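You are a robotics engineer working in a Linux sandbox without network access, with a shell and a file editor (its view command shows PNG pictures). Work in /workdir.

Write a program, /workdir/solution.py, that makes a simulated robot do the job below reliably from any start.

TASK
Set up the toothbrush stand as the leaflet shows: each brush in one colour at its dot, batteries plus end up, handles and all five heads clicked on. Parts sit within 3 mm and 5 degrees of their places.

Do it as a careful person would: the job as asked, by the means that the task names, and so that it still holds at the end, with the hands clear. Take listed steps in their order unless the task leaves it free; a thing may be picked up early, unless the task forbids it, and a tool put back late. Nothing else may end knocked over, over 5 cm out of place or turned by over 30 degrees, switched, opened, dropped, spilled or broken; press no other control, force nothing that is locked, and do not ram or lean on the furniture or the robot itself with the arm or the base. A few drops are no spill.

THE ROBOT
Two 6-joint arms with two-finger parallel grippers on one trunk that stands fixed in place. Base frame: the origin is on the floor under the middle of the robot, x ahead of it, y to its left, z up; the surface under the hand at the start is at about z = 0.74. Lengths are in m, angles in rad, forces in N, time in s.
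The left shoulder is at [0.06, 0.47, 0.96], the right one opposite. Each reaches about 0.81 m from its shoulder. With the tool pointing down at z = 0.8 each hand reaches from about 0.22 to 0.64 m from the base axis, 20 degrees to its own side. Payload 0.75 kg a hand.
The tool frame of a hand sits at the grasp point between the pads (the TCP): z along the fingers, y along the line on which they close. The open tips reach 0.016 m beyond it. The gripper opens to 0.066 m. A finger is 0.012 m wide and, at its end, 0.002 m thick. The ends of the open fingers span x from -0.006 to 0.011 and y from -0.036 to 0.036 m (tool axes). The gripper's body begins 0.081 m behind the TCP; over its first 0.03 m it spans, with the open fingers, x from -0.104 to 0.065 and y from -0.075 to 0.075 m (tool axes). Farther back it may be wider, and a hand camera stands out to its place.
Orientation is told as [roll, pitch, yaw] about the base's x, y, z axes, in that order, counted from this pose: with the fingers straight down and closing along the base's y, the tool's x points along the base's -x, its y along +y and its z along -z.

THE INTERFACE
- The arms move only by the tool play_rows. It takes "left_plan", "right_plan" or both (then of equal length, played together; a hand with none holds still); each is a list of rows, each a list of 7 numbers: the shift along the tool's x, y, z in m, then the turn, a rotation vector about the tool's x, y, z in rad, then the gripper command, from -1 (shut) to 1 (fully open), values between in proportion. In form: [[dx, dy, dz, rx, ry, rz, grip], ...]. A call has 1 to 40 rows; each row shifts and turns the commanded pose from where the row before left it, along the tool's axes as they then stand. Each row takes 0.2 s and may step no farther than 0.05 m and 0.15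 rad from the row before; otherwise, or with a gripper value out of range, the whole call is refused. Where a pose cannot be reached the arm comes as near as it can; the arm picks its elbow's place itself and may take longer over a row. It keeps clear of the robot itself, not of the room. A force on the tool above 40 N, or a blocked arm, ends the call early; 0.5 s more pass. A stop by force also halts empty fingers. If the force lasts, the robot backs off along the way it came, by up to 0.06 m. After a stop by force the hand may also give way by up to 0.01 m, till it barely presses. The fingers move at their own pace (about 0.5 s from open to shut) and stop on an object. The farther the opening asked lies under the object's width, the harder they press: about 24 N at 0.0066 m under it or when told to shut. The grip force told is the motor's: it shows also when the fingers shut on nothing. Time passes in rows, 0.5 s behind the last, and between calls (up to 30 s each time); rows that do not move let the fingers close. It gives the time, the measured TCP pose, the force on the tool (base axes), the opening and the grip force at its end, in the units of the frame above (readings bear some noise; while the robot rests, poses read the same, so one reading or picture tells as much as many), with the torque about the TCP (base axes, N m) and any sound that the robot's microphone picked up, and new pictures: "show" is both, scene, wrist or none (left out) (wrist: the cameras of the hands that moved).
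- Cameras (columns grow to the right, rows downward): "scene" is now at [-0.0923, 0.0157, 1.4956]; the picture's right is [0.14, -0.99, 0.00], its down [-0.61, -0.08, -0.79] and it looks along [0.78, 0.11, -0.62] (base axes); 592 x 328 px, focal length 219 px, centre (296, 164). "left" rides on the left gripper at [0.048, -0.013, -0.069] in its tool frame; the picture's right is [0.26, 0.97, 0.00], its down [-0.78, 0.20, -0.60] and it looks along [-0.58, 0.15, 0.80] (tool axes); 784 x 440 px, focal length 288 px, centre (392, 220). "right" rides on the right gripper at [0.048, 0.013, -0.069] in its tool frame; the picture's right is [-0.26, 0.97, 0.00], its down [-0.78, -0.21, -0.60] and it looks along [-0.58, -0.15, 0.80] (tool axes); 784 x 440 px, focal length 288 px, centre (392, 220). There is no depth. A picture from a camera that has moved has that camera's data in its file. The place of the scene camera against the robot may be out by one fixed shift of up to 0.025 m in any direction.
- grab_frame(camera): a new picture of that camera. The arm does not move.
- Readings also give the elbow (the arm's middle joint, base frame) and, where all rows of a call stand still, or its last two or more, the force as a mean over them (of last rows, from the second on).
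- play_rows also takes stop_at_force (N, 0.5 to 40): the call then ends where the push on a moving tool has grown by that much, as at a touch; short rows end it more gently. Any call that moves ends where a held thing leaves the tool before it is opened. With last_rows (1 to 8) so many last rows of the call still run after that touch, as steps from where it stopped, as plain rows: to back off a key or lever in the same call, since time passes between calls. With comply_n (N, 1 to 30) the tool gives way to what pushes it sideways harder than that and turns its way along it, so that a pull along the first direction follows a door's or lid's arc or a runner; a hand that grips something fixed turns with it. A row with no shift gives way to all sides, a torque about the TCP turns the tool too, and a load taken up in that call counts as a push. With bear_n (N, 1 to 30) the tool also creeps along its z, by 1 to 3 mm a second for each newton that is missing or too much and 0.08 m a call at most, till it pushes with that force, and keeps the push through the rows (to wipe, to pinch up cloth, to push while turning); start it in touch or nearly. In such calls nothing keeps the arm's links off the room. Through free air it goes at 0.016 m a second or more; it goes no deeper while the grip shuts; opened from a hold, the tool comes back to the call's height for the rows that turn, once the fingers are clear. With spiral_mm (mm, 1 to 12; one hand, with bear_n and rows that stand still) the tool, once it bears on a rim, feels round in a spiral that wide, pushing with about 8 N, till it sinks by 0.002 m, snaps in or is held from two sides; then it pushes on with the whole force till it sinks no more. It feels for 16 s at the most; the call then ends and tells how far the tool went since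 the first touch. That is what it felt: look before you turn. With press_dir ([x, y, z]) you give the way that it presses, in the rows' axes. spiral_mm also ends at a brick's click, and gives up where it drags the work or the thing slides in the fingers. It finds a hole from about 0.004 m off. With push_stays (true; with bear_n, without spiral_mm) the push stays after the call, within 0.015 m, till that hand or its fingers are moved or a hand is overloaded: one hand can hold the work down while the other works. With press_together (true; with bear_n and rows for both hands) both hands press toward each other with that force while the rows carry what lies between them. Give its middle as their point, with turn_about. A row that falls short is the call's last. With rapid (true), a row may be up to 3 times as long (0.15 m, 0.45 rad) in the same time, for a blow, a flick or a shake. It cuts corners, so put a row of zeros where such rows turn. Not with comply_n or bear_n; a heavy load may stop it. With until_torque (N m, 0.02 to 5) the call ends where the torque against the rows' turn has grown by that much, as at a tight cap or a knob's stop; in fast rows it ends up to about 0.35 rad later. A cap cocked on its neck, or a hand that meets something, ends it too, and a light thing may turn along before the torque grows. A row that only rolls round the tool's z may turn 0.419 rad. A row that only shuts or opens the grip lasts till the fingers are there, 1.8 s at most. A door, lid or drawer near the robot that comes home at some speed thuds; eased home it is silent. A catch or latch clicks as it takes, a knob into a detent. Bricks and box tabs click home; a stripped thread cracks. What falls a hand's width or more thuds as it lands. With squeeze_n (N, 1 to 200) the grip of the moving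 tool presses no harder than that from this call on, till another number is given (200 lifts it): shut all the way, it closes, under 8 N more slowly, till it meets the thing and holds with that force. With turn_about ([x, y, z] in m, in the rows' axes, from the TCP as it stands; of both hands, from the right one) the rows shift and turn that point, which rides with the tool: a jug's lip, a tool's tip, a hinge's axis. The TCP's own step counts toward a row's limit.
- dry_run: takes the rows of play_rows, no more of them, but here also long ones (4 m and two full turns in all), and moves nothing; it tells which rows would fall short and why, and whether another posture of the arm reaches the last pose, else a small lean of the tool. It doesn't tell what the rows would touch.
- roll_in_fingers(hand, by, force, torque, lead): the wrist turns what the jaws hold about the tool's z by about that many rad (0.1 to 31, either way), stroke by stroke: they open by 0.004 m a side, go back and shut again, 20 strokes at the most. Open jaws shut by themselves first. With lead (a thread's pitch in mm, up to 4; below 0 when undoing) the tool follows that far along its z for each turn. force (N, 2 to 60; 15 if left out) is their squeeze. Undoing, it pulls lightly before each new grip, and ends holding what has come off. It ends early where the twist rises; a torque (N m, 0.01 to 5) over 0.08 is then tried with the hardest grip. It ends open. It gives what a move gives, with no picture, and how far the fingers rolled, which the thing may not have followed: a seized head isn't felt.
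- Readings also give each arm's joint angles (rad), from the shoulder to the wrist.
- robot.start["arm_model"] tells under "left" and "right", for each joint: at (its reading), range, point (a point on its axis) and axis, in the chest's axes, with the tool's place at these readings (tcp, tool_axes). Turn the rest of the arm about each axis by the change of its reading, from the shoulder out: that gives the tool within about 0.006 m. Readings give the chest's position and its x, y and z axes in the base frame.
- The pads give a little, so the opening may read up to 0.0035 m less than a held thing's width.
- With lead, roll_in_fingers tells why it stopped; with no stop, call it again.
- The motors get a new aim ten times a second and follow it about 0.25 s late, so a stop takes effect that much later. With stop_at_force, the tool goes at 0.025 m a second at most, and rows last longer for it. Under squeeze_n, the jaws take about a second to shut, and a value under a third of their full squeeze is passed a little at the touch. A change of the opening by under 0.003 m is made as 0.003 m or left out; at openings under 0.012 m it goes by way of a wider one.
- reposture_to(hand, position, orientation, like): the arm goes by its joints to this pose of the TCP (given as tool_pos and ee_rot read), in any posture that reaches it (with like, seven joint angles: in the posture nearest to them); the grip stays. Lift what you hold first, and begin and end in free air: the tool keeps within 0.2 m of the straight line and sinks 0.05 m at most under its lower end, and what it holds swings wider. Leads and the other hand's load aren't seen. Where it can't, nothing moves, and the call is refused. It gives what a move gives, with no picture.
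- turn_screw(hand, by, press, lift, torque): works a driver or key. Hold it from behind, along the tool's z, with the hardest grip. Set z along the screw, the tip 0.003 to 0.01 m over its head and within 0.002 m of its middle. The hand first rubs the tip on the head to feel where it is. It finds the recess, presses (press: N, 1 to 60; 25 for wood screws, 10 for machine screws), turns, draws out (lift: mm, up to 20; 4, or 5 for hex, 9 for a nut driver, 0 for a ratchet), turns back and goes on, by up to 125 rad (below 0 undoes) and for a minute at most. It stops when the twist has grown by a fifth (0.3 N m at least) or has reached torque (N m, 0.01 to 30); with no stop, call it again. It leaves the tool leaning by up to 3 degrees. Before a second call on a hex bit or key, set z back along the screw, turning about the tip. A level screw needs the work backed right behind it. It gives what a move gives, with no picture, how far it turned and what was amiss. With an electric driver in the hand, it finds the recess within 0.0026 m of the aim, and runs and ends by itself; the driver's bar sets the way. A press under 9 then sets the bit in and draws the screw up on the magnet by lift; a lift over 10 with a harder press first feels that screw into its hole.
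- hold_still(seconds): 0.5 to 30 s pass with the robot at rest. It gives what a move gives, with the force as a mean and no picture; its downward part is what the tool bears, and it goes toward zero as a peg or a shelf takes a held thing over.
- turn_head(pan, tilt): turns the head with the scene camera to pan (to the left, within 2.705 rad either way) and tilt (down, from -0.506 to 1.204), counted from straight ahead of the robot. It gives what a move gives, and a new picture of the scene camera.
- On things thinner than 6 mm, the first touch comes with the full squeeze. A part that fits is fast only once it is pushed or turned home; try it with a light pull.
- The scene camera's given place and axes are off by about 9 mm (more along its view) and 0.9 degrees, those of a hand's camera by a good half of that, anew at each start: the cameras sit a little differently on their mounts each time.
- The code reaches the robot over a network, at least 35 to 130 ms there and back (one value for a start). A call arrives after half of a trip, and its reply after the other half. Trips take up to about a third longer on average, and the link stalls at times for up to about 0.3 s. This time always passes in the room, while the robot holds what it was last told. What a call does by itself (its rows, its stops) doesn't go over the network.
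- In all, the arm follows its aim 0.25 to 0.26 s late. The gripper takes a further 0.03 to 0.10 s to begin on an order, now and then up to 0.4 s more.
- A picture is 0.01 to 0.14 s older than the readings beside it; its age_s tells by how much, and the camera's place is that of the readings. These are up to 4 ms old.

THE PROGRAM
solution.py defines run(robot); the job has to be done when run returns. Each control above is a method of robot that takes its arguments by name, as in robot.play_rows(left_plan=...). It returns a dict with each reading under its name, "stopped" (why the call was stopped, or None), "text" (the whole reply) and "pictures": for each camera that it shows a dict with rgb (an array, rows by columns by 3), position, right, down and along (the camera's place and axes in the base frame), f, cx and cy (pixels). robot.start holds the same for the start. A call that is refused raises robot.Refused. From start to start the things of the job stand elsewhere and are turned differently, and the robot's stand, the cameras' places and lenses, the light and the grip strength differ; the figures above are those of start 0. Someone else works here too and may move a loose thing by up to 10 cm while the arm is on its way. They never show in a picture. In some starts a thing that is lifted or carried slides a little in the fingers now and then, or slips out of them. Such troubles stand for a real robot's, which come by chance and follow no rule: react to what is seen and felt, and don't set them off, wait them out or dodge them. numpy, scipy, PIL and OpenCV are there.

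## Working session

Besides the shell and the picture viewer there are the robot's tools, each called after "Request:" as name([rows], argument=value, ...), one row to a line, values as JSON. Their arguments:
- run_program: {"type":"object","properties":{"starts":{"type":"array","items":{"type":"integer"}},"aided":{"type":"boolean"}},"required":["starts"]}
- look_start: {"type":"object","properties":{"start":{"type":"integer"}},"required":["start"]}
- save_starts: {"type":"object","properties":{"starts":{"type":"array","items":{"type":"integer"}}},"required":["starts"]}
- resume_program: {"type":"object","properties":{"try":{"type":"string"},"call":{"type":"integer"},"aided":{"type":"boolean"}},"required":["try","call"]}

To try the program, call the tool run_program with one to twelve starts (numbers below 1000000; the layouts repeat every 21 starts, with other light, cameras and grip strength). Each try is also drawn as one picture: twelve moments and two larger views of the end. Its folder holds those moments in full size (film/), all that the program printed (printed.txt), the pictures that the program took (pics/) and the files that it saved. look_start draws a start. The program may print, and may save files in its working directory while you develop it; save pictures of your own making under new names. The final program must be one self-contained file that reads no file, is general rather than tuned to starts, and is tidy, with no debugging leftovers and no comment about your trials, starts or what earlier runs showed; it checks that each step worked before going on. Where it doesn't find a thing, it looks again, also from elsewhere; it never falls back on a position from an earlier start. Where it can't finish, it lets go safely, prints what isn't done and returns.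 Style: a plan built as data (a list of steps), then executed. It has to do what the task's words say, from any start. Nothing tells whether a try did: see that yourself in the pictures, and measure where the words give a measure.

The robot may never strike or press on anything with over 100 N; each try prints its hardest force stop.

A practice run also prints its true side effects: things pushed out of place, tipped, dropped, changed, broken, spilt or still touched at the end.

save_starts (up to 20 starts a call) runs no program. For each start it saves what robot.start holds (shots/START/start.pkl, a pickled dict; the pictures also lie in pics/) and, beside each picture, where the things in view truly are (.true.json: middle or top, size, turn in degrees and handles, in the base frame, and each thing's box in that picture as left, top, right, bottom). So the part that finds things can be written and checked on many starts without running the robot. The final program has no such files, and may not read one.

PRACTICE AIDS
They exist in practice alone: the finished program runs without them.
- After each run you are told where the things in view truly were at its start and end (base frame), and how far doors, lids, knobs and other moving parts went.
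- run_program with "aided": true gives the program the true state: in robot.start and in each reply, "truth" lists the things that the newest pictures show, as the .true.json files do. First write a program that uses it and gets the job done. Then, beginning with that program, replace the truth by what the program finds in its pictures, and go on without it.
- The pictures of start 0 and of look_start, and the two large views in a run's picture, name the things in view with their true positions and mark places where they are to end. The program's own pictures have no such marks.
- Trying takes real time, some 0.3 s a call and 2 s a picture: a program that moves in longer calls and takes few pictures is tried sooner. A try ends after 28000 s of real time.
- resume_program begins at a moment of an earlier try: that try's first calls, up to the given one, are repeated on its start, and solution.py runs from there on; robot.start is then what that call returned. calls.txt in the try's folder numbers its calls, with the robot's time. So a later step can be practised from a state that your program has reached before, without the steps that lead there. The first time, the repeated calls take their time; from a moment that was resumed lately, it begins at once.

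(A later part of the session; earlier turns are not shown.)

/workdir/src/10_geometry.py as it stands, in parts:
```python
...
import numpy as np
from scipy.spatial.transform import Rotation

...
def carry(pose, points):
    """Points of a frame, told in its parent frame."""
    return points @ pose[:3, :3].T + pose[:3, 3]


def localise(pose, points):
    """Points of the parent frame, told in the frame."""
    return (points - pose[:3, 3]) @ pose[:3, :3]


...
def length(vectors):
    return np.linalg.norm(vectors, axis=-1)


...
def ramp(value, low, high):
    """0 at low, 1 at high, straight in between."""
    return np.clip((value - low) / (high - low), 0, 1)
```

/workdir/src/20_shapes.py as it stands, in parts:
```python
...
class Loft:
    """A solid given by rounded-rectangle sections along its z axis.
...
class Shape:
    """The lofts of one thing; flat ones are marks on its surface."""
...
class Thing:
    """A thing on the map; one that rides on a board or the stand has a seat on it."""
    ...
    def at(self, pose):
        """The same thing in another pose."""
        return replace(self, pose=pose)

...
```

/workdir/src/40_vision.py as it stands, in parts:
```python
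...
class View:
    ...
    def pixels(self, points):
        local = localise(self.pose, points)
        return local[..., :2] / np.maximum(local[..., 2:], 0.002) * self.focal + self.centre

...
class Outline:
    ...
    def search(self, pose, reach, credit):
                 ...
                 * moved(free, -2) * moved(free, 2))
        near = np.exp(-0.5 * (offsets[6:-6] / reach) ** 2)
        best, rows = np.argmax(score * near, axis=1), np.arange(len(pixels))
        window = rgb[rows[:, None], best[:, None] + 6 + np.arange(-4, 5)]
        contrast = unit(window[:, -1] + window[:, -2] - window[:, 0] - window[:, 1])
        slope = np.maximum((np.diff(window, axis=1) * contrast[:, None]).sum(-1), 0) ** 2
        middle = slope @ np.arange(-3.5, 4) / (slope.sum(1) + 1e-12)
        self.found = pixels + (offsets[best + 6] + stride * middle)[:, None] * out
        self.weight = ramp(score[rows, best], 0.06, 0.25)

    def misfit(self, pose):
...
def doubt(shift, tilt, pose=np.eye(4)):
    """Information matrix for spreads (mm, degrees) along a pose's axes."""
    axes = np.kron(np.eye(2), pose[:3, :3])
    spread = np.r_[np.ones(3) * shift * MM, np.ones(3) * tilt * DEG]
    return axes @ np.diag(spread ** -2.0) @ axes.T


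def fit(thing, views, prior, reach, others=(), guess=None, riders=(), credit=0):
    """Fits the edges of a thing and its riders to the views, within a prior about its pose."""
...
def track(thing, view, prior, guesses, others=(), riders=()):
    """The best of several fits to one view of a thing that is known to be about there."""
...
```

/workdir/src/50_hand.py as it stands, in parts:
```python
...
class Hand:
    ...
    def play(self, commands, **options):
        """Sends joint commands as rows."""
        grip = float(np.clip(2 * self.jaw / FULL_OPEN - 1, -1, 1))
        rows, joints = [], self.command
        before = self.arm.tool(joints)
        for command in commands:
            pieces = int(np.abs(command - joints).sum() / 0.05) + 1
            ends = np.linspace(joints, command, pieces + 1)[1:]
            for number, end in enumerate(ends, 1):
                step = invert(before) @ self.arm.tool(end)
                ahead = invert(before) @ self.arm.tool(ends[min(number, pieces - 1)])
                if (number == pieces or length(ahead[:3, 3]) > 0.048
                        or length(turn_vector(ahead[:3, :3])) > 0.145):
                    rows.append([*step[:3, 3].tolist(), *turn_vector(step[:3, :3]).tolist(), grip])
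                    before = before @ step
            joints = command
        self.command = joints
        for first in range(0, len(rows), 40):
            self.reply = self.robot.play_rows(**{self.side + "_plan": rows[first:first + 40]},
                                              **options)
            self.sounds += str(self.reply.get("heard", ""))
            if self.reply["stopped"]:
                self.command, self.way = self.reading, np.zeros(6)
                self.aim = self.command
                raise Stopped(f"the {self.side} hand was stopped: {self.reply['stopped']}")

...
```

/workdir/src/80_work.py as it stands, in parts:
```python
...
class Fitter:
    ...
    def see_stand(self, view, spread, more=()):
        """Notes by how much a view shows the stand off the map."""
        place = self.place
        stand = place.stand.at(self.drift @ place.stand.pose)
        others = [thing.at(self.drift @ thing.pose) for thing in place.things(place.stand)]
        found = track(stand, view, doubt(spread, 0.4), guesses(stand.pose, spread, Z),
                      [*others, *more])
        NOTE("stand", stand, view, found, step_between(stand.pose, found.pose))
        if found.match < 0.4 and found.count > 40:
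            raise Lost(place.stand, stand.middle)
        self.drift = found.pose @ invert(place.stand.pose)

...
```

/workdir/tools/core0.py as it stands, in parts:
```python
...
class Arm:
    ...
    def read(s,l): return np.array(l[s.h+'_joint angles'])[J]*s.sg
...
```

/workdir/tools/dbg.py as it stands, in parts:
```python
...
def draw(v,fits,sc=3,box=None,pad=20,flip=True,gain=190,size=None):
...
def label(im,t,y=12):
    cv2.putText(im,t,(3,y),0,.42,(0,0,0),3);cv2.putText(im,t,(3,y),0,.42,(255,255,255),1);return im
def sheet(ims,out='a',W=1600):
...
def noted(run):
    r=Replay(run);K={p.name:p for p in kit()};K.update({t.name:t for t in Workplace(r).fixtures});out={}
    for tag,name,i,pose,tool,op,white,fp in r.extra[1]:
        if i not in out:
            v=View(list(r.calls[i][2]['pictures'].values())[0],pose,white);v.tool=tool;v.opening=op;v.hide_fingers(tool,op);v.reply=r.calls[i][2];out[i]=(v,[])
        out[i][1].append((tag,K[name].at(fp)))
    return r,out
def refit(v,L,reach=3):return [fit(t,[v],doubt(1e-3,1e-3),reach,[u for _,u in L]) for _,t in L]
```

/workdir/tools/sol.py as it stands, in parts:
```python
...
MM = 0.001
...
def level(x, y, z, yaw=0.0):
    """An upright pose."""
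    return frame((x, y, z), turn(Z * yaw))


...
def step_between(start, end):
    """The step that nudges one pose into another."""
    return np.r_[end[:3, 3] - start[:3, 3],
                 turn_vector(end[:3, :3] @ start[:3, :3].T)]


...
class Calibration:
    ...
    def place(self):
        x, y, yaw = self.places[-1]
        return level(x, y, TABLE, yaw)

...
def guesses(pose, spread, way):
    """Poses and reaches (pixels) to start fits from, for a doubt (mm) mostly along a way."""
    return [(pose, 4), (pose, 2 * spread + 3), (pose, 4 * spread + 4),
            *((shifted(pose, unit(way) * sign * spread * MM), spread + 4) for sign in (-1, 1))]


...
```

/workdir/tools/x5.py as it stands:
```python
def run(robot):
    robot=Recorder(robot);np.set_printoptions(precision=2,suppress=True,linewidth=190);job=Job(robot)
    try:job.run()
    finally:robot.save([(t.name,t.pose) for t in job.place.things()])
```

Request:
run_program(starts=[11,13], aided=true)

```text
start 11: the program crashed; ended at 770 s after 503 calls; force stops 0; side effects: tb motor2 is still touched; picture: runs/018_start11/film.png
truly, at the start (base frame, m): toothbrush stand middle [0.408, -0.005, 0.759], turned -128.0 degrees; blue battery case middle [0.426, 0.327, 0.762], turned 10.0 degrees; battery middle [0.59, 0.171, 0.765], turned -175.0 degrees; blue marker ring middle [0.393, -0.358, 0.764], turned 90.0 degrees; pink battery case middle [0.654, 0.172, 0.762], turned 133.0 degrees; battery middle [0.653, 0.064, 0.765], turned 36.0 degrees; pink marker ring middle [0.393, -0.246, 0.764], turned 90.0 degrees; green battery case middle [0.421, 0.283, 0.762], turned -91.0 degrees; battery middle [0.716, 0.217, 0.765], turned 52.0 degrees; green marker ring middle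 [0.393, -0.302, 0.764], turned 90.0 degrees; dust hood middle [0.587, -0.286, 0.782], turned 108.0 degrees; rinsing cup middle [0.638, 0.004, 0.781], turned 95.0 degrees; toothpaste tube middle [0.66, -0.21, 0.801], turned -22.0 degrees; blue brush handle middle [0.633, 0.282, 0.8], turned -73.0 degrees; pink brush handle middle [0.601, 0.39, 0.8], turned -73.0 degrees; green brush handle middle [0.617, 0.336, 0.8], turned -73.0 degrees
truly, at the end (base frame, m): toothbrush stand middle [0.408, -0.005, 0.759], turned -128.0 degrees; blue battery case middle [0.469, 0.074, 0.772], turned -114.0 degrees; blue marker ring middle [0.393, -0.358, 0.764], turned 90.0 degrees; pink battery case middle [0.435, 0.031, 0.772], turned 96.0 degrees; pink marker ring middle [0.393, -0.246, 0.764], turned 90.0 degrees; green battery case middle [0.401, -0.013, 0.772], turned 129.0 degrees; battery middle [0.401, -0.013, 0.783], turned 59.0 degrees; green marker ring middle [0.393, -0.302, 0.764], turned 90.0 degrees; dust hood middle [0.587, -0.286, 0.782], turned 108.0 degrees; rinsing cup middle [0.638, 0.004, 0.781], turned 95.0 degrees; toothpaste tube middle [0.66, -0.21, 0.801], turned -22.0 degrees; blue brush handle middle [0.469, 0.074, 0.84], turned -120.0 degrees; pink brush handle middle [0.435, 0.031, 0.84], turned -29.0 degrees; green brush handle middle [0.547, 0.336, 1.054], turned -75.0 degrees; brush head middle [0.448, -0.222, 0.788], turned -90.0 degrees; brush head middle [0.448, -0.262, 0.788], turned -90.0 degrees
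 -0. ]
 miss [-138.76 -186.52 -163.11] [ -2.3  -3.3 -30.8]
  [490]held green handle m0.71/0.75 n206 [ 0.3 -0.   0.6] [ 0.2  0.7 -0.1]
  [490]stand stand m0.92/0.95 n218 [-4.6  2.6 -2.3] [-0.2 -0.5  0. ]
  [490]base green case m0.93/0.81 n6 [ 0.4 -0.  -0. ] [ 0.   0.1 -0. ]
 miss [-118.86 -167.72 -138.08] [ -3.9  -5.  -28. ]
  [495]held green handle m0.68/0.73 n208 [-0. -0. -0.] [-0.1 -0.3  0. ]
  [495]stand stand m0.87/0.90 n230 [-0.7 -0.2 -0.2] [-0.4 -0.7 -0.1]
  [495]base green case m0.82/0.82 n8 [ 0.7 -0.2 -0. ] [ 0.   0.2 -0. ]
 miss [ -95.8  -155.2  -115.86] [ -3.   -6.4 -26.1]
  [500]held green handle m0.69/0.73 n200 [-0.1  0.  -0.3] [-0.1 -0.2  0. ]
  [500]stand stand m0.79/0.71 n232 [ 0.3 -1.8 -0.8] [-0.8 -0.6  0.1]
  [500]base green case m0.89/0.89 n9 [ 0.7 -0.1 -0. ] [ 0.1  0.2 -0. ]
 miss [ -83.73 -144.16  -97.1 ] [ -3.7  -6.6 -23.5]
   22:115.8(1) [116.  166.9]AGAIN
Traceback (most recent call last):
  File "solution.py", line 2282, in run
    try:job.run()
        ~~~~~~~^^
  File "solution.py", line 2244, in run
    self.keep_at(self.do, step)
    ~~~~~~~~~~~~^^^^^^^^^^^^^^^
  File "solution.py", line 2177, in keep_at
    while not action(*arguments):
              ~~~~~~^^^^^^^^^^^^
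  File "solution.py", line 2227, in do
    fitter.insert(move.hand, base, step, move.goal)
    ~~~~~~~~~~~~~^^^^^^^^^^^^^^^^^^^^^^^^^^^^^^^^^^
  File "solution.py", line 2045, in insert
    hand.slide(shifted(home, Z * (hover + 0.005)), SLOW)
    ~~~~~~~~~~^^^^^^^^^^^^^^^^^^^^^^^^^^^^^^^^^^^^^^^^^^
  File "solution.py", line 833, in slide
    self.play(commands + commands[-1:])
    ~~~~~~~~~^^^^^^^^^^^^^^^^^^^^^^^^^^
  File "solution.py", line 793, in play
    rows.append([*step[:3, 3].tolist(), *turn_vector(step[:3, :3]).tolist(), grip])
                                         ~~~~~~~~~~~^^^^^^^^^^^^^^
  File "solution.py", line 37, in turn_vector
    return Rotation.from_matrix(matrix).as_rotvec()
           ~~~~~~~~~~~~~~~~~~~~^^^^^^^^
  File "scipy/spatial/transform/_rotation.pyx", line 1143, in scipy.spatial.transform._rotation.Rotation.from_matrix
ValueError: Non-positive determinant (left-handed or null coordinate frame) in rotation matrix 0: [[ 2.67e+08 -1.67e+08  2.81e+09]
 [-1.70e+08  1.06e+08 -1.78e+09]
 [ 2.82e+09 -1.76e+09  2.96e+10]].

start 13: the program crashed; ended at 1529 s after 937 calls; force stops 1, the hardest at 40 N; side effects: tb head1 is still touched; picture: runs/018_start13/film.png
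truly, at the start (base frame, m): toothbrush stand middle [0.522, 0.109, 0.759], turned -4.0 degrees; blue battery case middle [0.718, 0.239, 0.762], turned -1.0 degrees; battery middle [0.595, 0.25, 0.765], turned 149.0 degrees; blue marker ring middle [0.601, -0.221, 0.764], turned 120.0 degrees; pink battery case middle [0.666, 0.416, 0.762], turned -49.0 degrees; battery middle [0.621, 0.29, 0.765], turned -92.0 degrees; pink marker ring middle [0.546, -0.124, 0.764], turned 120.0 degrees; green battery case middle [0.419, 0.287, 0.762], turned 165.0 degrees; battery middle [0.301, 0.266, 0.765], turned 74.0 degrees; green marker ring middle [0.573, -0.172, 0.764], turned 120.0 degrees; dust hood middle [0.467, -0.419, 0.782], turned -17.0 degrees; rinsing cup middle [0.365, -0.101, 0.781], turned -29.0 degrees; toothpaste tube middle [0.436, -0.18, 0.801], turned 66.0 degrees; blue brush handle middle [0.589, 0.393, 0.8], turned -92.0 degrees; pink brush handle middle [0.592, 0.505, 0.8], turned -92.0 degrees; green brush handle middle [0.591, 0.449, 0.8], turned -92.0 degrees
truly, at the end (base frame, m): toothbrush stand middle [0.418, 0.049, 0.759], turned -2.0 degrees; blue marker ring middle [0.318, 0.053, 0.872], turned 96.0 degrees; pink marker ring middle [0.373, 0.051, 0.872], turned 126.0 degrees; green battery case middle [0.428, 0.049, 0.772], turned 160.0 degrees; green marker ring middle [0.428, 0.049, 0.872], turned 178.0 degrees; dust hood middle [0.467, -0.419, 0.782], turned -17.0 degrees; toothpaste tube middle [0.436, -0.18, 0.801], turned 66.0 degrees; blue brush handle middle [0.318, 0.053, 0.84], turned -4.0 degrees; pink brush handle middle [0.373, 0.051, 0.84], turned -1.0 degrees; green brush handle middle [0.428, 0.049, 0.84], turned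 -3.0 degrees; brush head middle [0.428, 0.047, 0.912], turned 0.0 degrees; brush head middle [0.224, -0.082, 1.024], turned -89.0 degrees; brush head middle [0.621, -0.145, 0.788], turned -61.0 degrees; brush head middle [0.373, 0.049, 0.912], turned 3.0 degrees; brush head middle [0.318, 0.052, 0.912], turned -3.0 degrees; handle board middle [0.527, 0.451, 0.749], turned -93.0 degrees
53   3.16 -22.34] [ 3.3 -0.8 -0.1]
  [925]held head m0.49/0.48 n160 [ 0.2 -0.  -0.5] [-0.   0.7  0. ]
  [925]stand stand m0.97/0.97 n64 [ 0.1 -0.   0.4] [-0.  0. -0.]
 miss [ -1.18   0.6  -20.55] [ 0.5 -0.2  0. ]
   17:16.3(0) [-1.1  0.8]   16:15.3(3) [-1.   0.4]   12:15.1(3) [-0.6  1.2]   8:13.8(4) [-0.2  2.7]
  [930]held head m0.45/0.43 n140 [ 0.1  0.  -0.2] [-0.1  0.8  0.1]
  [930]stand stand m0.98/0.98 n62 [-0.1  0.1 -0.2] [ 0. -0.  0.]
 miss [ -1.16  -2.3  -14.01] [ 0.4 -0.  -0.2]
AGAIN
TROUBLE the head did not go in
Traceback (most recent call last):
  File "solution.py", line 2282, in run
    try:job.run()
        ~~~~~~~^^
  File "solution.py", line 2244, in run
    self.keep_at(self.do, step)
    ~~~~~~~~~~~~^^^^^^^^^^^^^^^
  File "solution.py", line 2174, in keep_at
    self.free_hands()
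    ~~~~~~~~~~~~~~~^^
  File "solution.py", line 2165, in free_hands
    self.put_down(hand)
    ~~~~~~~~~~~~~^^^^^^
  File "solution.py", line 2154, in put_down
    self.fitter.set_down(hand, goals[merit.argmax()])
    ~~~~~~~~~~~~~~~~~~~~^^^^^^^^^^^^^^^^^^^^^^^^^^^^^
  File "solution.py", line 2049, in set_down
    self.place.travel(hand, shifted(goal @ invert(hand.hold), Z * 0.025))
    ~~~~~~~~~~~~~~~~~^^^^^^^^^^^^^^^^^^^^^^^^^^^^^^^^^^^^^^^^^^^^^^^^^^^^
  File "solution.py", line 1110, in travel
    self.move(hand, tool)
    ~~~~~~~~~^^^^^^^^^^^^
  File "solution.py", line 1103, in move
    hand.play([command for path, pace in paths for command in hand.commands(path, pace)])
    ~~~~~~~~~^^^^^^^^^^^^^^^^^^^^^^^^^^^^^^^^^^^^^^^^^^^^^^^^^^^^^^^^^^^^^^^^^^^^^^^^^^^^
  File "solution.py", line 798, in play
    self.reply = self.robot.play_rows(**{self.side + "_plan": rows[first:first + 40]},
                 ~~~~~~~~~~~~~~~~~~~~^^^^^^^^^^^^^^^^^^^^^^^^^^^^^^^^^^^^^^^^^^^^^^^^^
  File "solution.py", line 2258, in call
    r=getattr(s._r,name)(**k);s.calls.append((name,k,r));s.shot=len(s.calls)-1;return r
Refused: 106.07017915354663 is not a number from -1.5 to 1.5
```

```bash
cd /workdir; sed -i 's/                    before = before @ step/                    before = self.arm.tool(end)/' src/50_hand.py; grep -E "STEP|TRUE|TROUBLE|AGAIN|drag|found|pinch" runs/018_start13/printed.txt | cut -c1-170; awk '/STEP head blue/,/STEP head pink/' runs/018_start13/printed.txt | cut -c1-250
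```

```text
drag 0.5 [ 0.43  0.06 -1.16] [((-17.5, 0), 6)] []
   8:15.6(2) [-8.1 -5.6] pinch 0.047 [-8.09 -5.57 15.65]
TROUBLE the fingers missed the stand
drag 0.5 [ 0.43  0.06 -1.14] [((-17.5, 0), 6)] []
   8:3.0(2) [-0.8  2.5]   4:1.3(2) [-1.8  1.8]   0:-2.5(2) [-1.5  1.4] pinch 0.0314 [-0.4 -0.3 -1.8]
 dragged 0.031 [-16.61 -11.4    1.19  -4.63  15.82 -19.1 ] [-10.6, 4.5, -2.8]
 found [0.41 0.05] -2.144889852006541
drag -0.3 [ 0.41  0.05 -2.14] [] []
STEP case blue [('left', 1.8, 40, 26)] None 158
TRUE blue battery case [-1.1  0.5  0. ] yaw -8.0 tilt 0 stand [0.419, 0.049] -2.0
STEP case pink [('left', 1.3, 16, 26)] None 195
AGAIN
AGAIN
TROUBLE the stand is not where it was
STEP case pink [('left', 0.5, 8, 26)] None 301
TROUBLE the pink case is not where it was
STEP case pink [('left', 4.3, 56, 26)] None 313
TRUE pink battery case [-0.   0.4  0. ] yaw 79.0 tilt 0 stand [0.418, 0.049] -2.0
STEP case green [('left', 0.5, 8, 26)] None 358
TRUE green battery case [ 0.  -0.7  0. ] yaw 164.0 tilt 0 stand [0.418, 0.049] -2.0
STEP battery blue [('left', 0.8, 8, 14)] None 388
TRUE battery [0.9 0.5 0.5] yaw 83.0 tilt 0 stand [0.418, 0.049] -2.0
STEP battery pink [('left', 0.8, 8, 14)] None 426
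TRUE battery [ 1.  -0.5  0.5] yaw -122.0 tilt 0 stand [0.418, 0.049] -2.0
STEP battery green [('left', 0.8, 8, 14)] None 464
TRUE battery [1.  0.4 0.5] yaw -80.0 tilt 0 stand [0.418, 0.049] -2.0
STEP handle blue [('left', 0.0, 16, 24)] None 507
TRUE blue brush handle [ 0.9  0.5 -0. ] yaw -1.0 tilt 0 stand [0.418, 0.049] -2.0
STEP handle pink [('left', 0.0, 16, 24)] None 544
TRUE pink brush handle [-0.  -0.6 -0. ] yaw 0.0 tilt 0 stand [0.418, 0.049] -2.0
STEP handle green [('left', 0.0, 16, 24)] None 580
TRUE green brush handle [ 1.  -0.6 -0. ] yaw 0.0 tilt 0 stand [0.418, 0.049] -2.0
STEP ring blue [('right', 0.2, 16, 22)] None 617
TRUE blue marker ring [0.9 0.5 0. ] yaw 101.0 tilt 0 stand [0.418, 0.049] -2.0
STEP ring pink [('right', 0.2, 16, 22)] None 653
TRUE pink marker ring [1.  0.5 0. ] yaw 129.0 tilt 0 stand [0.418, 0.049] -2.0
STEP ring green [('right', 0.3, 24, 22)] None 689
TRUE green marker ring [1.  0.4 0. ] yaw -180.0 tilt 0 stand [0.418, 0.049] -2.0
STEP head blue [('right', 0.8, 40, 12)] None 723
TRUE brush head [-0.   1.1  1. ] yaw -1.0 tilt 0 stand [0.418, 0.049] -2.0
STEP head pink [('right', 0.7, 32, 12)] None 757
TRUE brush head [0.  0.1 1. ] yaw 5.0 tilt 1 stand [0.418, 0.049] -2.0
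STEP head green [('right', 0.8, 40, 12)] None 794
TRUE brush head [ 0.1 -0.   1. ] yaw 2.0 tilt 0 stand [0.418, 0.049] -2.0
STEP head hood [('right', 2.5, 48, 12)] None 832
AGAIN
AGAIN
AGAIN
AGAIN
AGAIN
AGAIN
TROUBLE the head did not go in
STEP head blue [('right', 0.8, 40, 12)] None 723
  [725]board peg board m0.82/0.88 n379 [ 0.3 -0.5  0.6] [-0.6  0.3  0.1]
  [725]pre head m0.81/0.84 n115 [ 0.2 -0.3  0.1] [-0.6 -0.2  0. ]
  [729]pre head m0.55/0.54 n186 [-0.1 -0.8  0.2] [-0.7  0.5  0. ]
 at [-0.64 -0.87 -0.91]
 grip [ 0.1  0.1 -0.  -0.3  0.5  0.1] 13.0 31.0
 lift [6.8, 1.8, -3.1] [-0.64  0.87 -1.87]
  [733]held head m0.58/0.57 n145 [ 0.6  0.  -0.5] [-0.2  2.2  0.2]
  [736]held head m0.57/0.57 n142 [-0.1 -0.1 -0.1] [ 0.3 -1.6 -0.3]
  [736]stand stand m0.00/0.00 n0 [0. 0. 0.] [0. 0. 0.]
  [736]base blue handle m0.71/0.00 n28 [ 0.6 -0.1 -0.2] [ 0.4  0.5 -0. ]
 miss [  0.46  -0.11 -36.06] [-1.   0.8  0.4]
  [740]held head m0.52/0.52 n133 [ 0.   0.  -0.2] [ 0.1  0.  -0.1]
  [740]stand stand m0.00/0.00 n0 [0. 0. 0.] [0. 0. 0.]
  [740]base blue handle m0.73/0.00 n36 [ 1.1  0.4 -0. ] [-0.2  0.1 -0. ]
 miss [ -0.15   1.92 -23.47] [-0.6 -0.1 -0.2]
  [742]held head m0.54/0.55 n136 [-0.  -0.   0.1] [ 0.  -0.4 -0. ]
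  [742]stand stand m0.00/0.00 n0 [0. 0. 0.] [0. 0. 0.]
  [742]base blue handle m0.77/0.00 n37 [ 0.9  0.3 -0. ] [-0.2  0.2 -0. ]
 miss [  0.11  -0.18 -23.52] [-0.3  0.1  0.2]
   20:18.1(1) [-0.2 -0.2]   19:16.4(0) [-0.2 -0.6]   15:15.3(2) [-0.9  0.1]   11:13.2(3) [-0.4  0.8]   7:12.0(5) [-0.2  2.2]
   push 8 6.3 [1.6, -0.8, 9.4] 
   push 14 3.9 [1.4, 1.3, 18.0] 
   push 20 -0.4 [-2.3, -3.5, 23.7] snap
  [753]held head m0.46/0.45 n139 [-0.3 -0.9  0.3] [ 0.6  2.3 -0.5]
  [753]stand stand m0.00/0.00 n0 [0. 0. 0.] [0. 0. 0.]
  [753]base blue handle m0.76/0.00 n37 [-0.  -0.9  0.1] [ 0.5 -0.5 -0. ]
 miss [ 0.59 -0.67 -0.28] [ 2.9 -1.2 -0.5]
  [756]stand stand m0.00/0.00 n0 [0. 0. 0.] [0. 0. 0.]
  [756]base head m0.89/0.90 n118 [0.7 0.  0.9] [-0.5 -0.2 -0. ]
TRUE brush head [-0.   1.1  1. ] yaw -1.0 tilt 0 stand [0.418, 0.049] -2.0
STEP head pink [('right', 0.7, 32, 12)] None 757
```

```bash
cd /workdir; awk '/STEP case pink/,/STEP case green/' runs/018_start13/printed.txt | grep -v "held\|stand stand" | cut -c1-220 | head -42;  awk '/STEP head hood/,/Traceback/' runs/018_start13/printed.txt | grep -v "stand stand" | cut -c1-200 | head -36
```

```text
STEP case pink [('left', 1.3, 16, 26)] None 195
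  [197]pre pink case m0.88/0.88 n100 [-0.5 -0.  -2.1] [-0.7 -0.6  0. ]
  [202]pre pink case m0.74/0.74 n116 [ 0.6 -0.1  0.1] [-0.7 -0.7  0.8]
 at [ 0.52  0.27 -0.32]
 grip [ 1.5  0.2 -0.3  0.6 -7.1  2. ] 24.4 31.0
 lift [1.2, 0.5, -2.8] [-1.52 -1.29 -7.1 ]
 miss [  0.88  -0.54 -33.35] [-1.9 -0.9  0. ]
 miss [  0.22  -1.4  -20.64] [-2.2 -0.6  0. ]
 miss [ -0.18  -0.71 -22.54] [-1.3 -0.  -0. ]
   19:18.0(-2) [0.5 0.2]   17:16.9(2) [-0.2 -0.1]   13:13.9(2) [0.2 0.6]   9:9.3(1) [0.2 0.5]   5:5.4(1) [0.2 0.3]   1:1.7(2) [0.4 0.2]   -3:0.7(8) [ 0.7 -0.1]   -5:0.4(10) [ 1.2 -0.7]
 miss [-0.07 -0.59 -3.74] [-2.2  0.2 -0. ]
AGAIN
 miss [  0.46  -2.08 -23.64] [-4.4 -0.1  0. ]
 miss [  1.36  -1.26 -23.41] [-1.7  0.4 -0.1]
 miss [  0.1   -0.78 -23.19] [-1.3  0.2 -0. ]
   19:22.9(16) [ 0.5 -0.3]   17:23.2(15) [ 0.9 -1.1]
 miss [ -0.17  -1.09 -23.89] [-3.1 -1.5  0.3]
   push 6 16.7 [2.4, -2.4, 4.2] 
   push 10 10.1 [4.4, -7.5, 6.7] 
   push 8 8.0 [1.6, -3.7, 12.0] 
   push 14 7.2 [0.9, -1.3, 21.4] 
   push 20 6.3 [0.4, -2.2, 25.3] 
   push 25 4.5 [2.7, -4.2, 32.1] 
 miss [-0.97 -0.84 -9.1 ] [-4.2  1.6 -0.4]
AGAIN
 miss [  0.21  -5.41 -26.41] [-6.9 -0.8  0.3]
 miss [  0.45   1.16 -26.85] [ 3.7  1.5 -0.3]
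 miss [  1.68  -3.46 -17.33] [-2.1 -2.2  0.6]
TROUBLE the stand is not where it was
   8:33.4(2) [3.1 4.1]
STEP case pink [('left', 0.5, 8, 26)] None 301
  [305]pre pink case m0.08/0.08 n127 [1.  2.2 3.1] [ 0. -0. -0.]
TROUBLE the pink case is not where it was
STEP case pink [('left', 4.3, 56, 26)] None 313
  [315]pre pink case m0.73/0.73 n89 [-6.8 -2.1 -2.5] [ 8.  -4.7  3.6]
  [317]pre pink case m0.91/0.91 n104 [1.9 0.1 3.2] [-2.8  1.   2.6]
  [323]pre pink case m0.90/0.90 n117 [ 0.3  0.1 -0.8] [-0.6 -2.8  3. ]
 at [ 2.   -1.22 -4.25]
  [327]pre pink case m0.70/0.70 n137 [-6.   3.4  0.5] [-1.7  1.  -3.9]
 at [ 0.55  1.47 -3.97]
  [330]pre pink case m0.89/0.89 n119 [-0.4  0.1  0.2] [-0.5  0.2 -0.5]
 at [-0.64  0.08  0.19]
STEP head hood [('right', 2.5, 48, 12)] None 832
  [834]board peg board m0.82/0.84 n309 [ 0.9 -0.1  0.2] [-0.1  0.3 -0.7]
  [834]pre head m0.90/0.91 n121 [ 0.3 -0.   0.2] [-0.2  0.3 -0. ]
  [838]pre head m0.53/0.53 n192 [-0.1 -0.1 -0.2] [-0.3  0.8 -0. ]
 at [-0.74  0.78 -0.67]
 grip [ 0.3 -0.2  0.2 -1.5  1.6 -6.2] 13.4 30.9
 lift [4.4, 4.3, -5.3] [ 1.31 -0.08  1.3 ]
  [842]held head m0.56/0.56 n165 [ 0.8  0.3 -1.2] [-0.9  2.6  1. ]
  [845]held head m0.61/0.60 n158 [ 0.1 -0.1  0.1] [ 0.1  0.2 -0.1]
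 miss [  0.29  -1.63 -32.81] [-0.4  0.4 -0. ]
  [850]held head m0.58/0.56 n150 [-0.1 -0.   0.3] [ 0.1 -0.8 -0.1]
 miss [  0.84  -0.28 -21.15] [-0.7  0.2 -0.1]
   17:17.3(2) [-1.1  1.1]   16:17.6(2) [0.4 0.7]   12:14.8(3) [0.6 2. ]   8:14.5(3) [0.6 3.1]
  [855]held head m0.42/0.41 n163 [ 0.8 -0.7  0.8] [ 1.1  5.1 -1.3]
 miss [ -1.49  -3.67 -13.46] [4.6 1.2 0.1]
AGAIN
  [860]held head m0.46/0.45 n148 [-0.4  0.1  1.8] [ 0.3 -0.3 -0.4]
 miss [ -0.56  -1.5  -18.  ] [5.2 1.  0.2]
  [865]held head m0.51/0.50 n153 [ 0.1 -0.  -0.4] [-0.1  0.8  0.1]
 miss [  0.62   0.9  -20.58] [ 0.8 -0.5 -0. ]
   18:19.2(1) [0.4 0.5]   16:15.5(2) [-0.1  0.3]   12:15.1(4) [0.6 1. ]   8:15.0(8) [1.2 1.5]
  [870]held head m0.44/0.42 n149 [-0.2  0.1  0.6] [-0.1 -0.3  0.2]
 miss [ -1.21  -2.69 -14.92] [-1.4 -0.2  0.3]
AGAIN
  [877]held head m0.47/0.46 n146 [ 0.3 -0.  -0.8] [-0.   1.4  0.1]
 miss [  1.13   1.04 -20.85] [ 1.1 -0.6 -0.1]
   18:18.8(2) [-0.6  1.1]   16:16.6(2) [-1.   1.1]   12:15.1(4) [-0.4  1.4]   9:15.1(6) [0.4 2.3]
  [882]held head m0.43/0.41 n145 [-0.1  0.1 -0.4] [-0.1 -2.2  0.1]
 miss [ -0.06  -1.78 -15.36] [-2.7  0.5 -0.1]
AGAIN
  [887]held head m0.45/0.44 n146 [-0.1 -0.   1.3] [0.  0.4 0. ]
 miss [ -0.61  -1.22 -19.98] [-2.   0.4 -0. ]
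  [889]held head m0.47/0.46 n151 [ 0.2  0.  -1.8] [-0.1  0.4  0.1]
 miss [ -0.21   0.84 -21.15] [ 0.3 -0.2  0.2]
  [893]held head m0.50/0.49 n147 [-0.1 -0.   1.2] [ 0.1  1.1 -0.1]
 miss [ -0.69  -1.8  -19.57] [ 1.2 -0.1 -0.1]
```

```bash
cd /workdir/tools; cat > t12.py <<'E'
from dbg import *
import sys
r,N=noted(sys.argv[1]);box=(152,40,632,400) if '-z' not in sys.argv else (272,110,512,350)
sheet([label(draw(N[j][0],refit(*N[j]),box=box,size=(530,530)),str(j)) for j in [int(a) for a in sys.argv[2:] if a!='-z']])
E
python t12.py 018_start13 742 753 756 925 930 729
```

```text
(no output)
```

View /workdir/view/a.png

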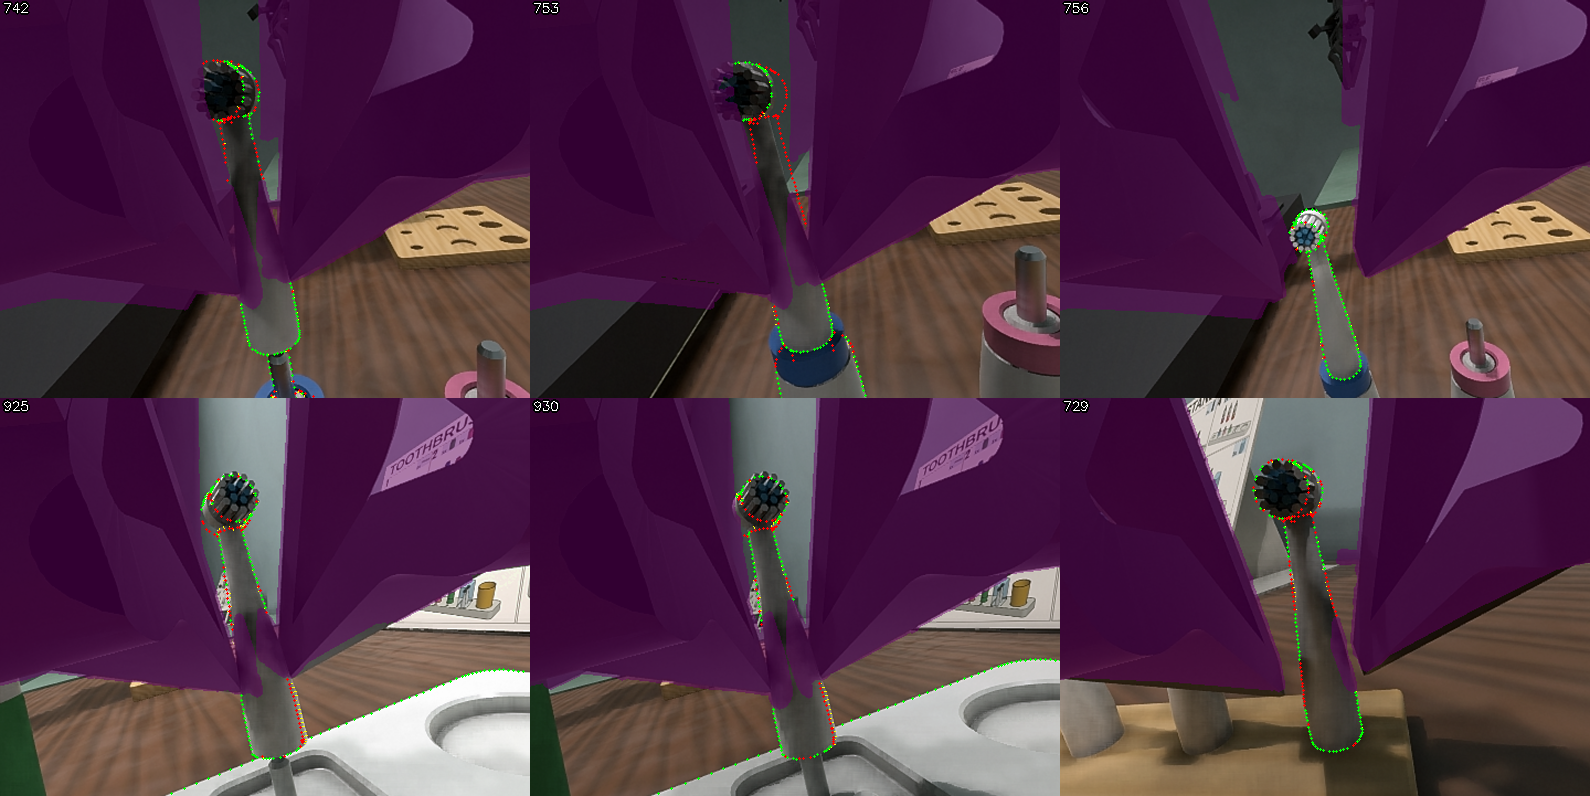

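```bash
cd /workdir/tools; awk '/STEP case pink/,/TROUBLE/' ../runs/018_start13/printed.txt | grep  "held\|stand stand" | cut -c1-120 | head -22; cat > a_.py <<'E'
from dbg import *
r,N=noted('018_start13');ims=[]
P=Shape(*[Loft([(22,3,'shade'),(38.5,3,'shade')],level(71.5*MM,y*MM,0)) for y in(15,-15)])
for j in (845,850,855,870,925,930):
    v,L=N[j];st=[t for a,t in L if a=='stand'][0];f=fit(Thing('p','p',P,'shade',st.pose),[v],doubt(1e-3,1e-3),3,[L[0][1]])
    ims.append(label(draw(v,[f,refit(v,L)[0]],box=(330,20,450,140),sc=3.2,gain=240),str(j)))
K=[j for j in N if 205<j<275]
for j in K[:8]:ims.append(label(draw(N[j][0],refit(*N[j]),box=(252,60,532,300),sc=1.4),str(j)))
sheet(ims)
E
python a_.py
```

```text
  [206]held pink case m0.63/0.63 n99 [-0.7 -0.2 -0.2] [ 0.2 -2.4 -0.1]
  [209]held pink case m0.85/0.85 n94 [0.1 0.1 0.6] [-0.2  1.2  0. ]
  [209]stand stand m0.88/0.92 n176 [ 0.3 -0.7 -0.7] [-0.8 -0.2  0. ]
  [211]held pink case m0.88/0.88 n97 [0.1 0.  0. ] [-0.1  0.6  0. ]
  [211]stand stand m0.73/0.82 n174 [ 0.2 -0.7 -0.3] [-1.1 -0.3 -0. ]
  [214]held pink case m0.91/0.91 n92 [-0.   0.  -0.3] [ 0.  -0.7 -0. ]
  [214]stand stand m0.86/0.85 n165 [-0.1 -1.  -0.3] [-1.9 -0.5  0. ]
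  [225]held pink case m0.48/0.48 n90 [ 0.8 -0.3 -0.6] [ 0.3  1.  -0.1]
  [225]stand stand m0.83/0.80 n159 [ 0.6 -1.7 -3.3] [-2.2  0.9 -0.2]
  [231]held pink case m0.85/0.85 n95 [0.3 0.4 0.1] [-0.4  1.1  0.2]
  [231]stand stand m0.80/0.83 n105 [-1.   0.4 -0.1] [0.1 0.1 0. ]
  [233]held pink case m0.93/0.93 n92 [ 0.1  0.1 -0.2] [-0.1 -0.2  0.1]
  [233]stand stand m0.82/0.72 n167 [ 1.3 -1.8 -2.1] [-1.9  0.1  0.1]
  [238]held pink case m0.93/0.93 n93 [ 0.   0.1 -0.1] [-0.1 -0.   0. ]
  [238]stand stand m0.80/0.72 n169 [-0.3 -1.1 -1.2] [-1.4  0.  -0. ]
  [241]held pink case m0.87/0.87 n93 [ 1.9 -0.2 -1.3] [ 0.3  3.2 -0.1]
  [241]stand stand m0.76/0.67 n171 [-0.2 -0.3 -0.2] [-0.4 -0.   0. ]
  [252]held pink case m0.48/0.48 n91 [-4.3  0.1 -0.4] [-0.7 -2.7  0.4]
  [252]stand stand m0.71/0.58 n163 [ 0.2 -1.7 -1.3] [-1.7  0.2 -0.1]
  [258]held pink case m0.76/0.76 n97 [ 3.8  0.6 -1.9] [-0.6  4.2  0.5]
  [258]stand stand m0.75/0.67 n173 [-0.6  0.1 -0.4] [-0.1 -0.   0.1]
  [263]held pink case m0.66/0.66 n91 [-0.3 -0.4  0.5] [ 0.8 -3.7 -0.6]
```

View /workdir/view/a.png

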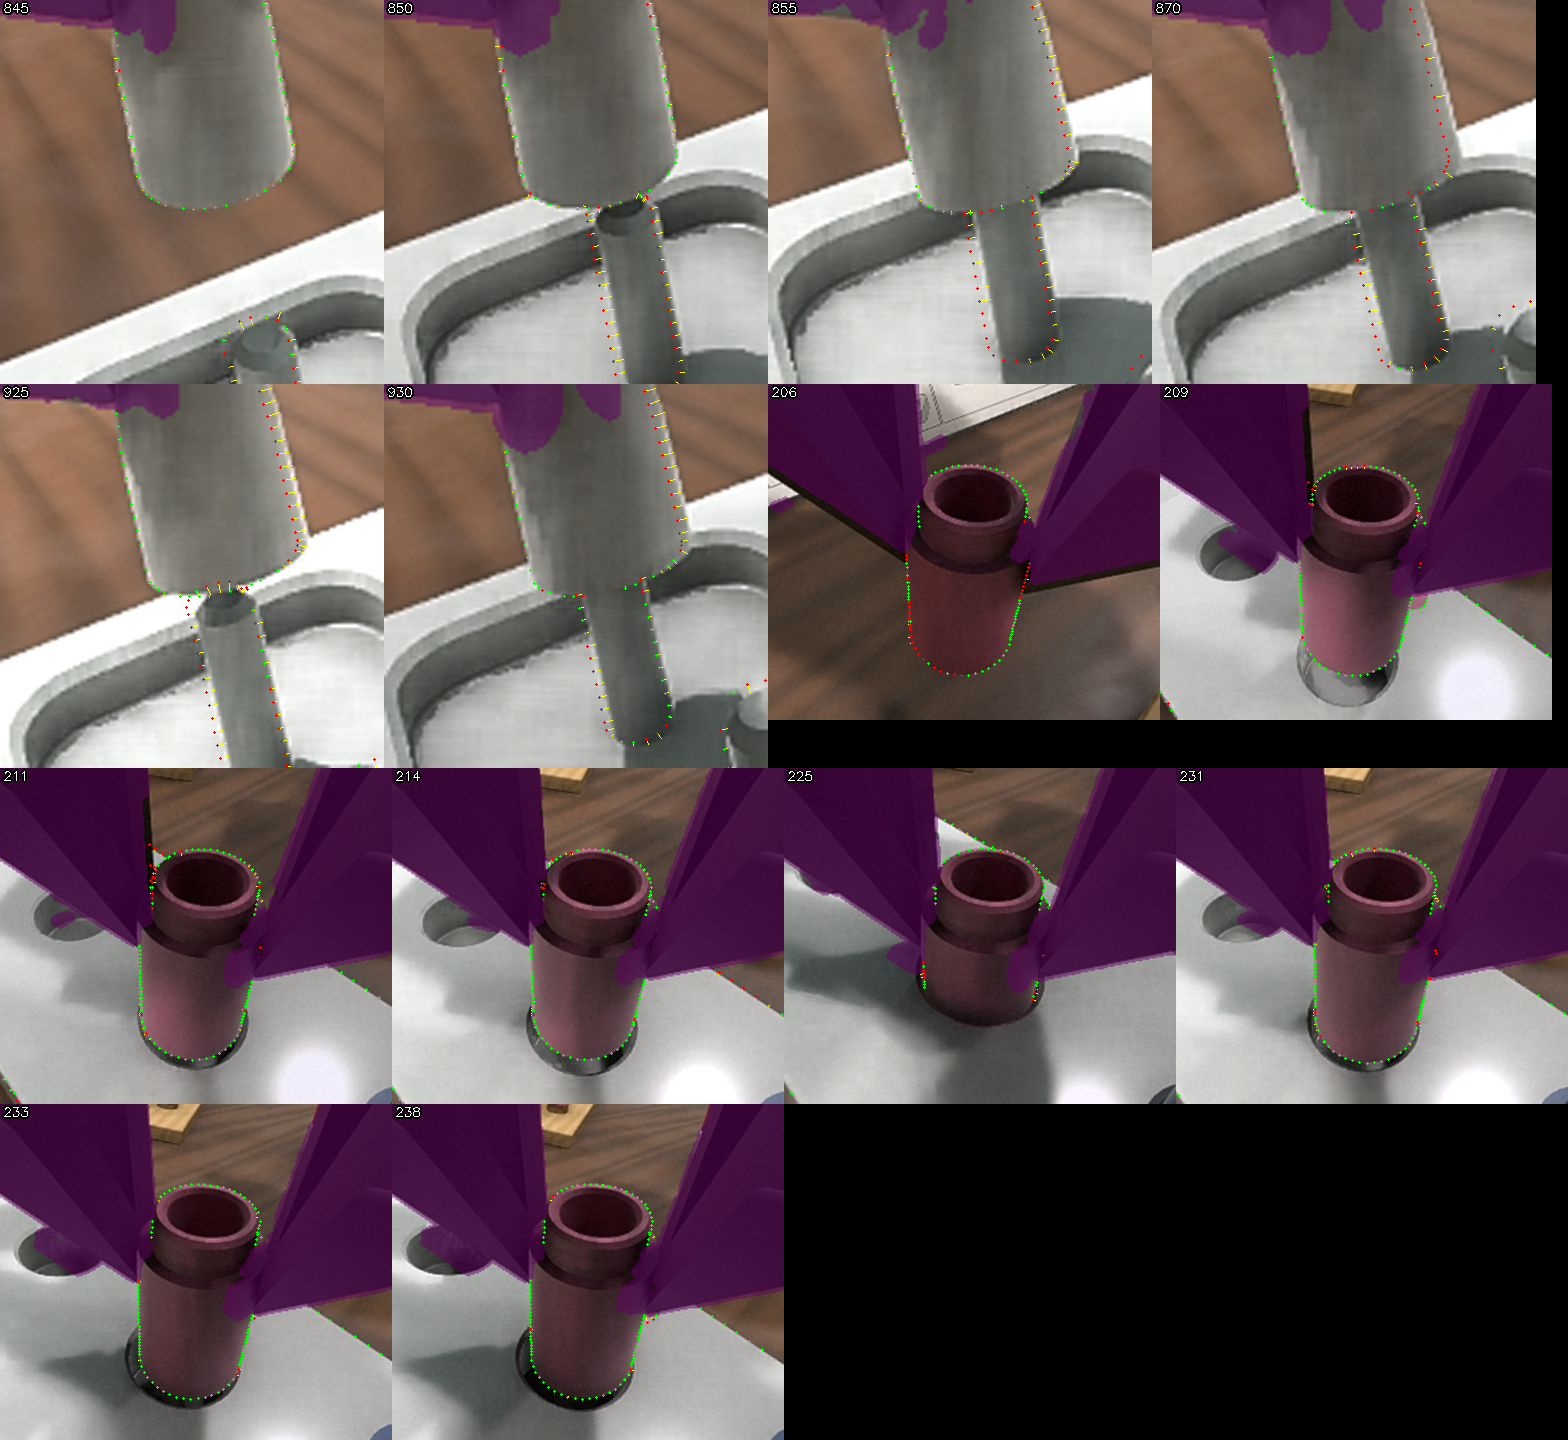

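```bash
cd /workdir/tools; cat > a_.py <<'E'
from dbg import *
r,N=noted('018_start13');ims=[];S=dict(r.extra[0]);print(S['stand'][:3])
for j in (209,214,225,238):
    v,L=N[j];st=[t for a,t in L if a=='stand'][0];held=L[0][1]
    ims.append(label(draw(v,refit(v,L),box=(0,0,784,440),sc=1),str(j)))
    st=st.at(S['stand']);f=track(st,v,doubt(3,.4),guesses(st.pose,3,Z),[held]);print(j,f.match,step_between(st.pose,f.pose)*1e3)
sheet(ims)
E
python a_.py
```

```text
[[ 1.    0.04  0.    0.41]
 [-0.04  1.    0.    0.05]
 [ 0.    0.    1.    0.74]]
209 0.8710695284124903 [  0.71  -0.93  -0.71 -14.09  -3.37   1.15]
214 0.8237837581547024 [ 0.45 -0.45 -0.32  4.03  0.81  0.94]
225 0.6801282456773012 [ 1.83 -0.51 -0.06  4.22 -1.55 -0.55]
238 0.7477476267717096 [ 1.46 -0.39 -0.69  5.2   2.63  0.42]
```

View /workdir/view/a.png

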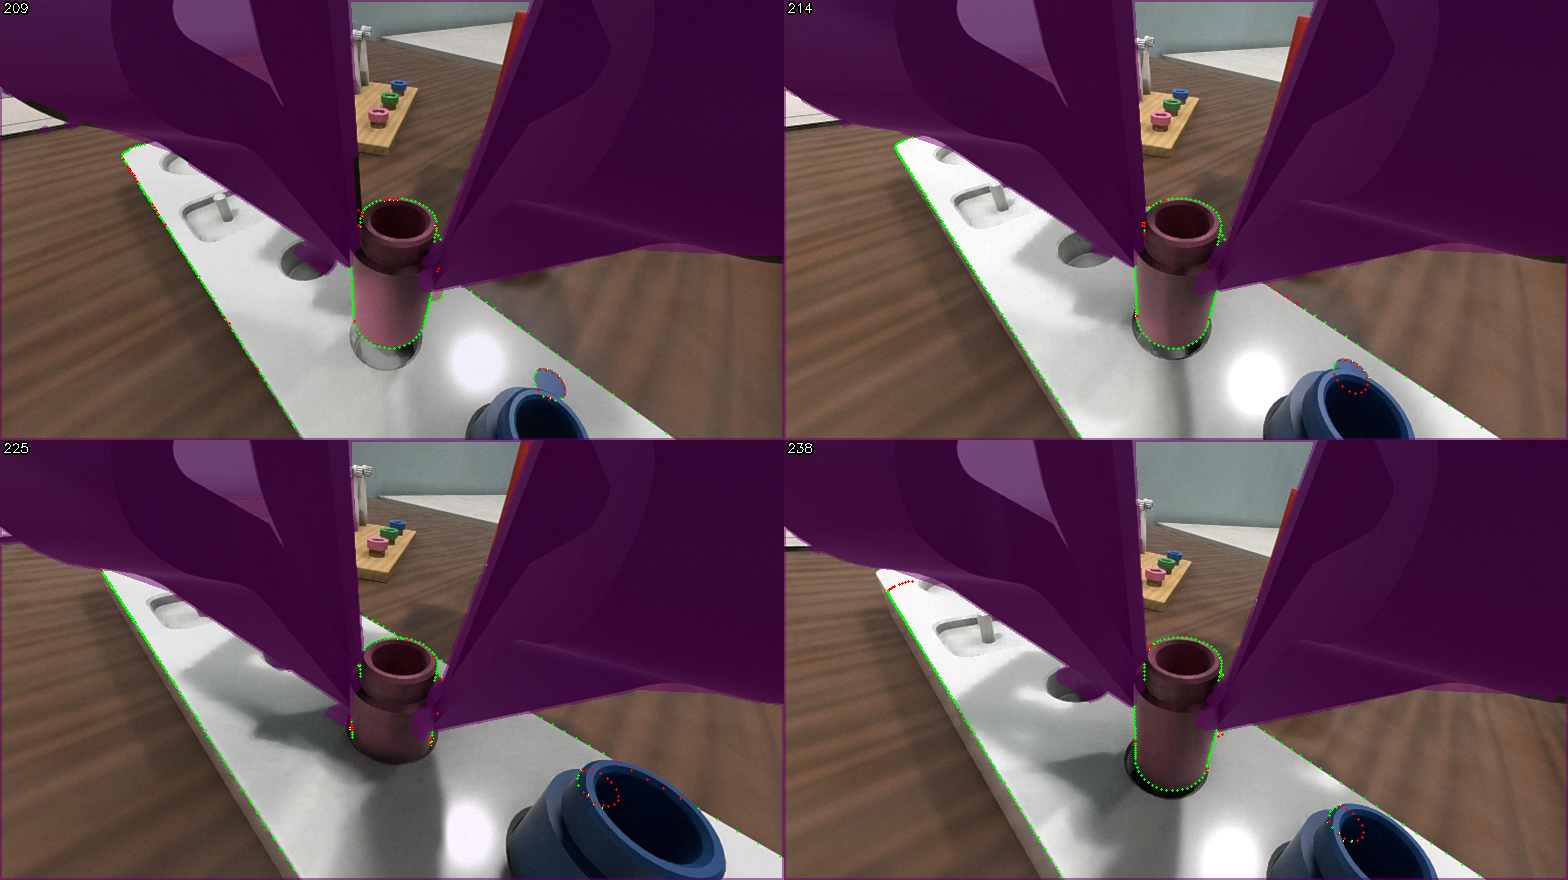

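```bash
cd /workdir; python - <<'E'
def sub(p,a,b,count=1):
    s=open(p).read();assert a in s,(p,a);open(p,'w').write(s.replace(a,b,count))
sub('src/40_vision.py','''        self.weight = ramp(score[rows, best], 0.06, 0.25)
''','''        rivals = np.where(out @ out.T > 0.7, cdist(self.found, pixels), np.inf)
        own = length(self.found - pixels) < rivals.min(1, initial=np.inf) + 1
        self.weight = ramp(score[rows, best], 0.06, 0.25) * own
''')
sub('src/10_geometry.py','from scipy.spatial.transform','from scipy.spatial.distance import cdist\nfrom scipy.spatial.transform')
sub('src/80_work.py','''        stand = place.stand.at(self.drift @ place.stand.pose)
''','''        stand = place.stand
''')
sub('src/80_work.py','''        found = track(stand, view, doubt(spread, 0.4), guesses(stand.pose, spread, Z),
                      [*others, *more])''','''        found = track(stand, view, doubt(2, 0.15), guesses(self.drift @ stand.pose, spread, Z),
                      [*others, *more])''')
E
python build.py tools/x_log.py tools/x5.py; cd tools; cat > a_.py <<'E'
from dbg import *
r,N=noted('018_start13');ims=[];S=dict(r.extra[0])
for j in (209,214,225,238):
    v,L=N[j];st=[t for a,t in L if a=='stand'][0];held=L[0][1]
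    st=st.at(S['stand']);f=track(st,v,doubt(2,.15),guesses(st.pose,3,Z),[held]);print(j,f.match,step_between(st.pose,f.pose)*1e3)
for j in N:
    v,L=N[j]
    for a,t in L:
        if t.kind=='head' and a in('pre','base') and len(ims)<20:
            u=v.pixels(carry(t.pose,Z*.064));d=length(v.eye-carry(t.pose,Z*.064));h=int(.016*288/d);box=(int(u[0]-h),int(u[1]-h),int(u[0]+h),int(u[1]+h))
            if min(box)<0 or box[3]>440:continue
            e=localise(t.pose,v.eye)-Z*.065;f=fit(t,[v],doubt(1e-3,1e-3),3);v.free[:]=1
            ims+=[label(draw(v,[],box=box,size=(260,260),gain=300),f'{j} az{np.degrees(np.arctan2(e[0],-e[1])):.0f} el{np.degrees(np.arcsin(e[2]/length(e))):.0f}'),draw(v,f,box=box,size=(260,260),gain=300)]
sheet(ims)
E
python a_.py
```

```text
2286 lines
209 0.8533394556589896 [ 0.72 -0.71 -0.54 -4.77 -1.11  0.42]
214 0.8087371583491277 [ 0.46 -0.49 -0.33  2.13  0.42  0.89]
225 0.6818545027610527 [-0.04 -0.48 -0.17  2.87 -1.16 -0.48]
238 0.7461213450943863 [ 1.47 -0.44 -0.69  3.    1.82  0.54]
```

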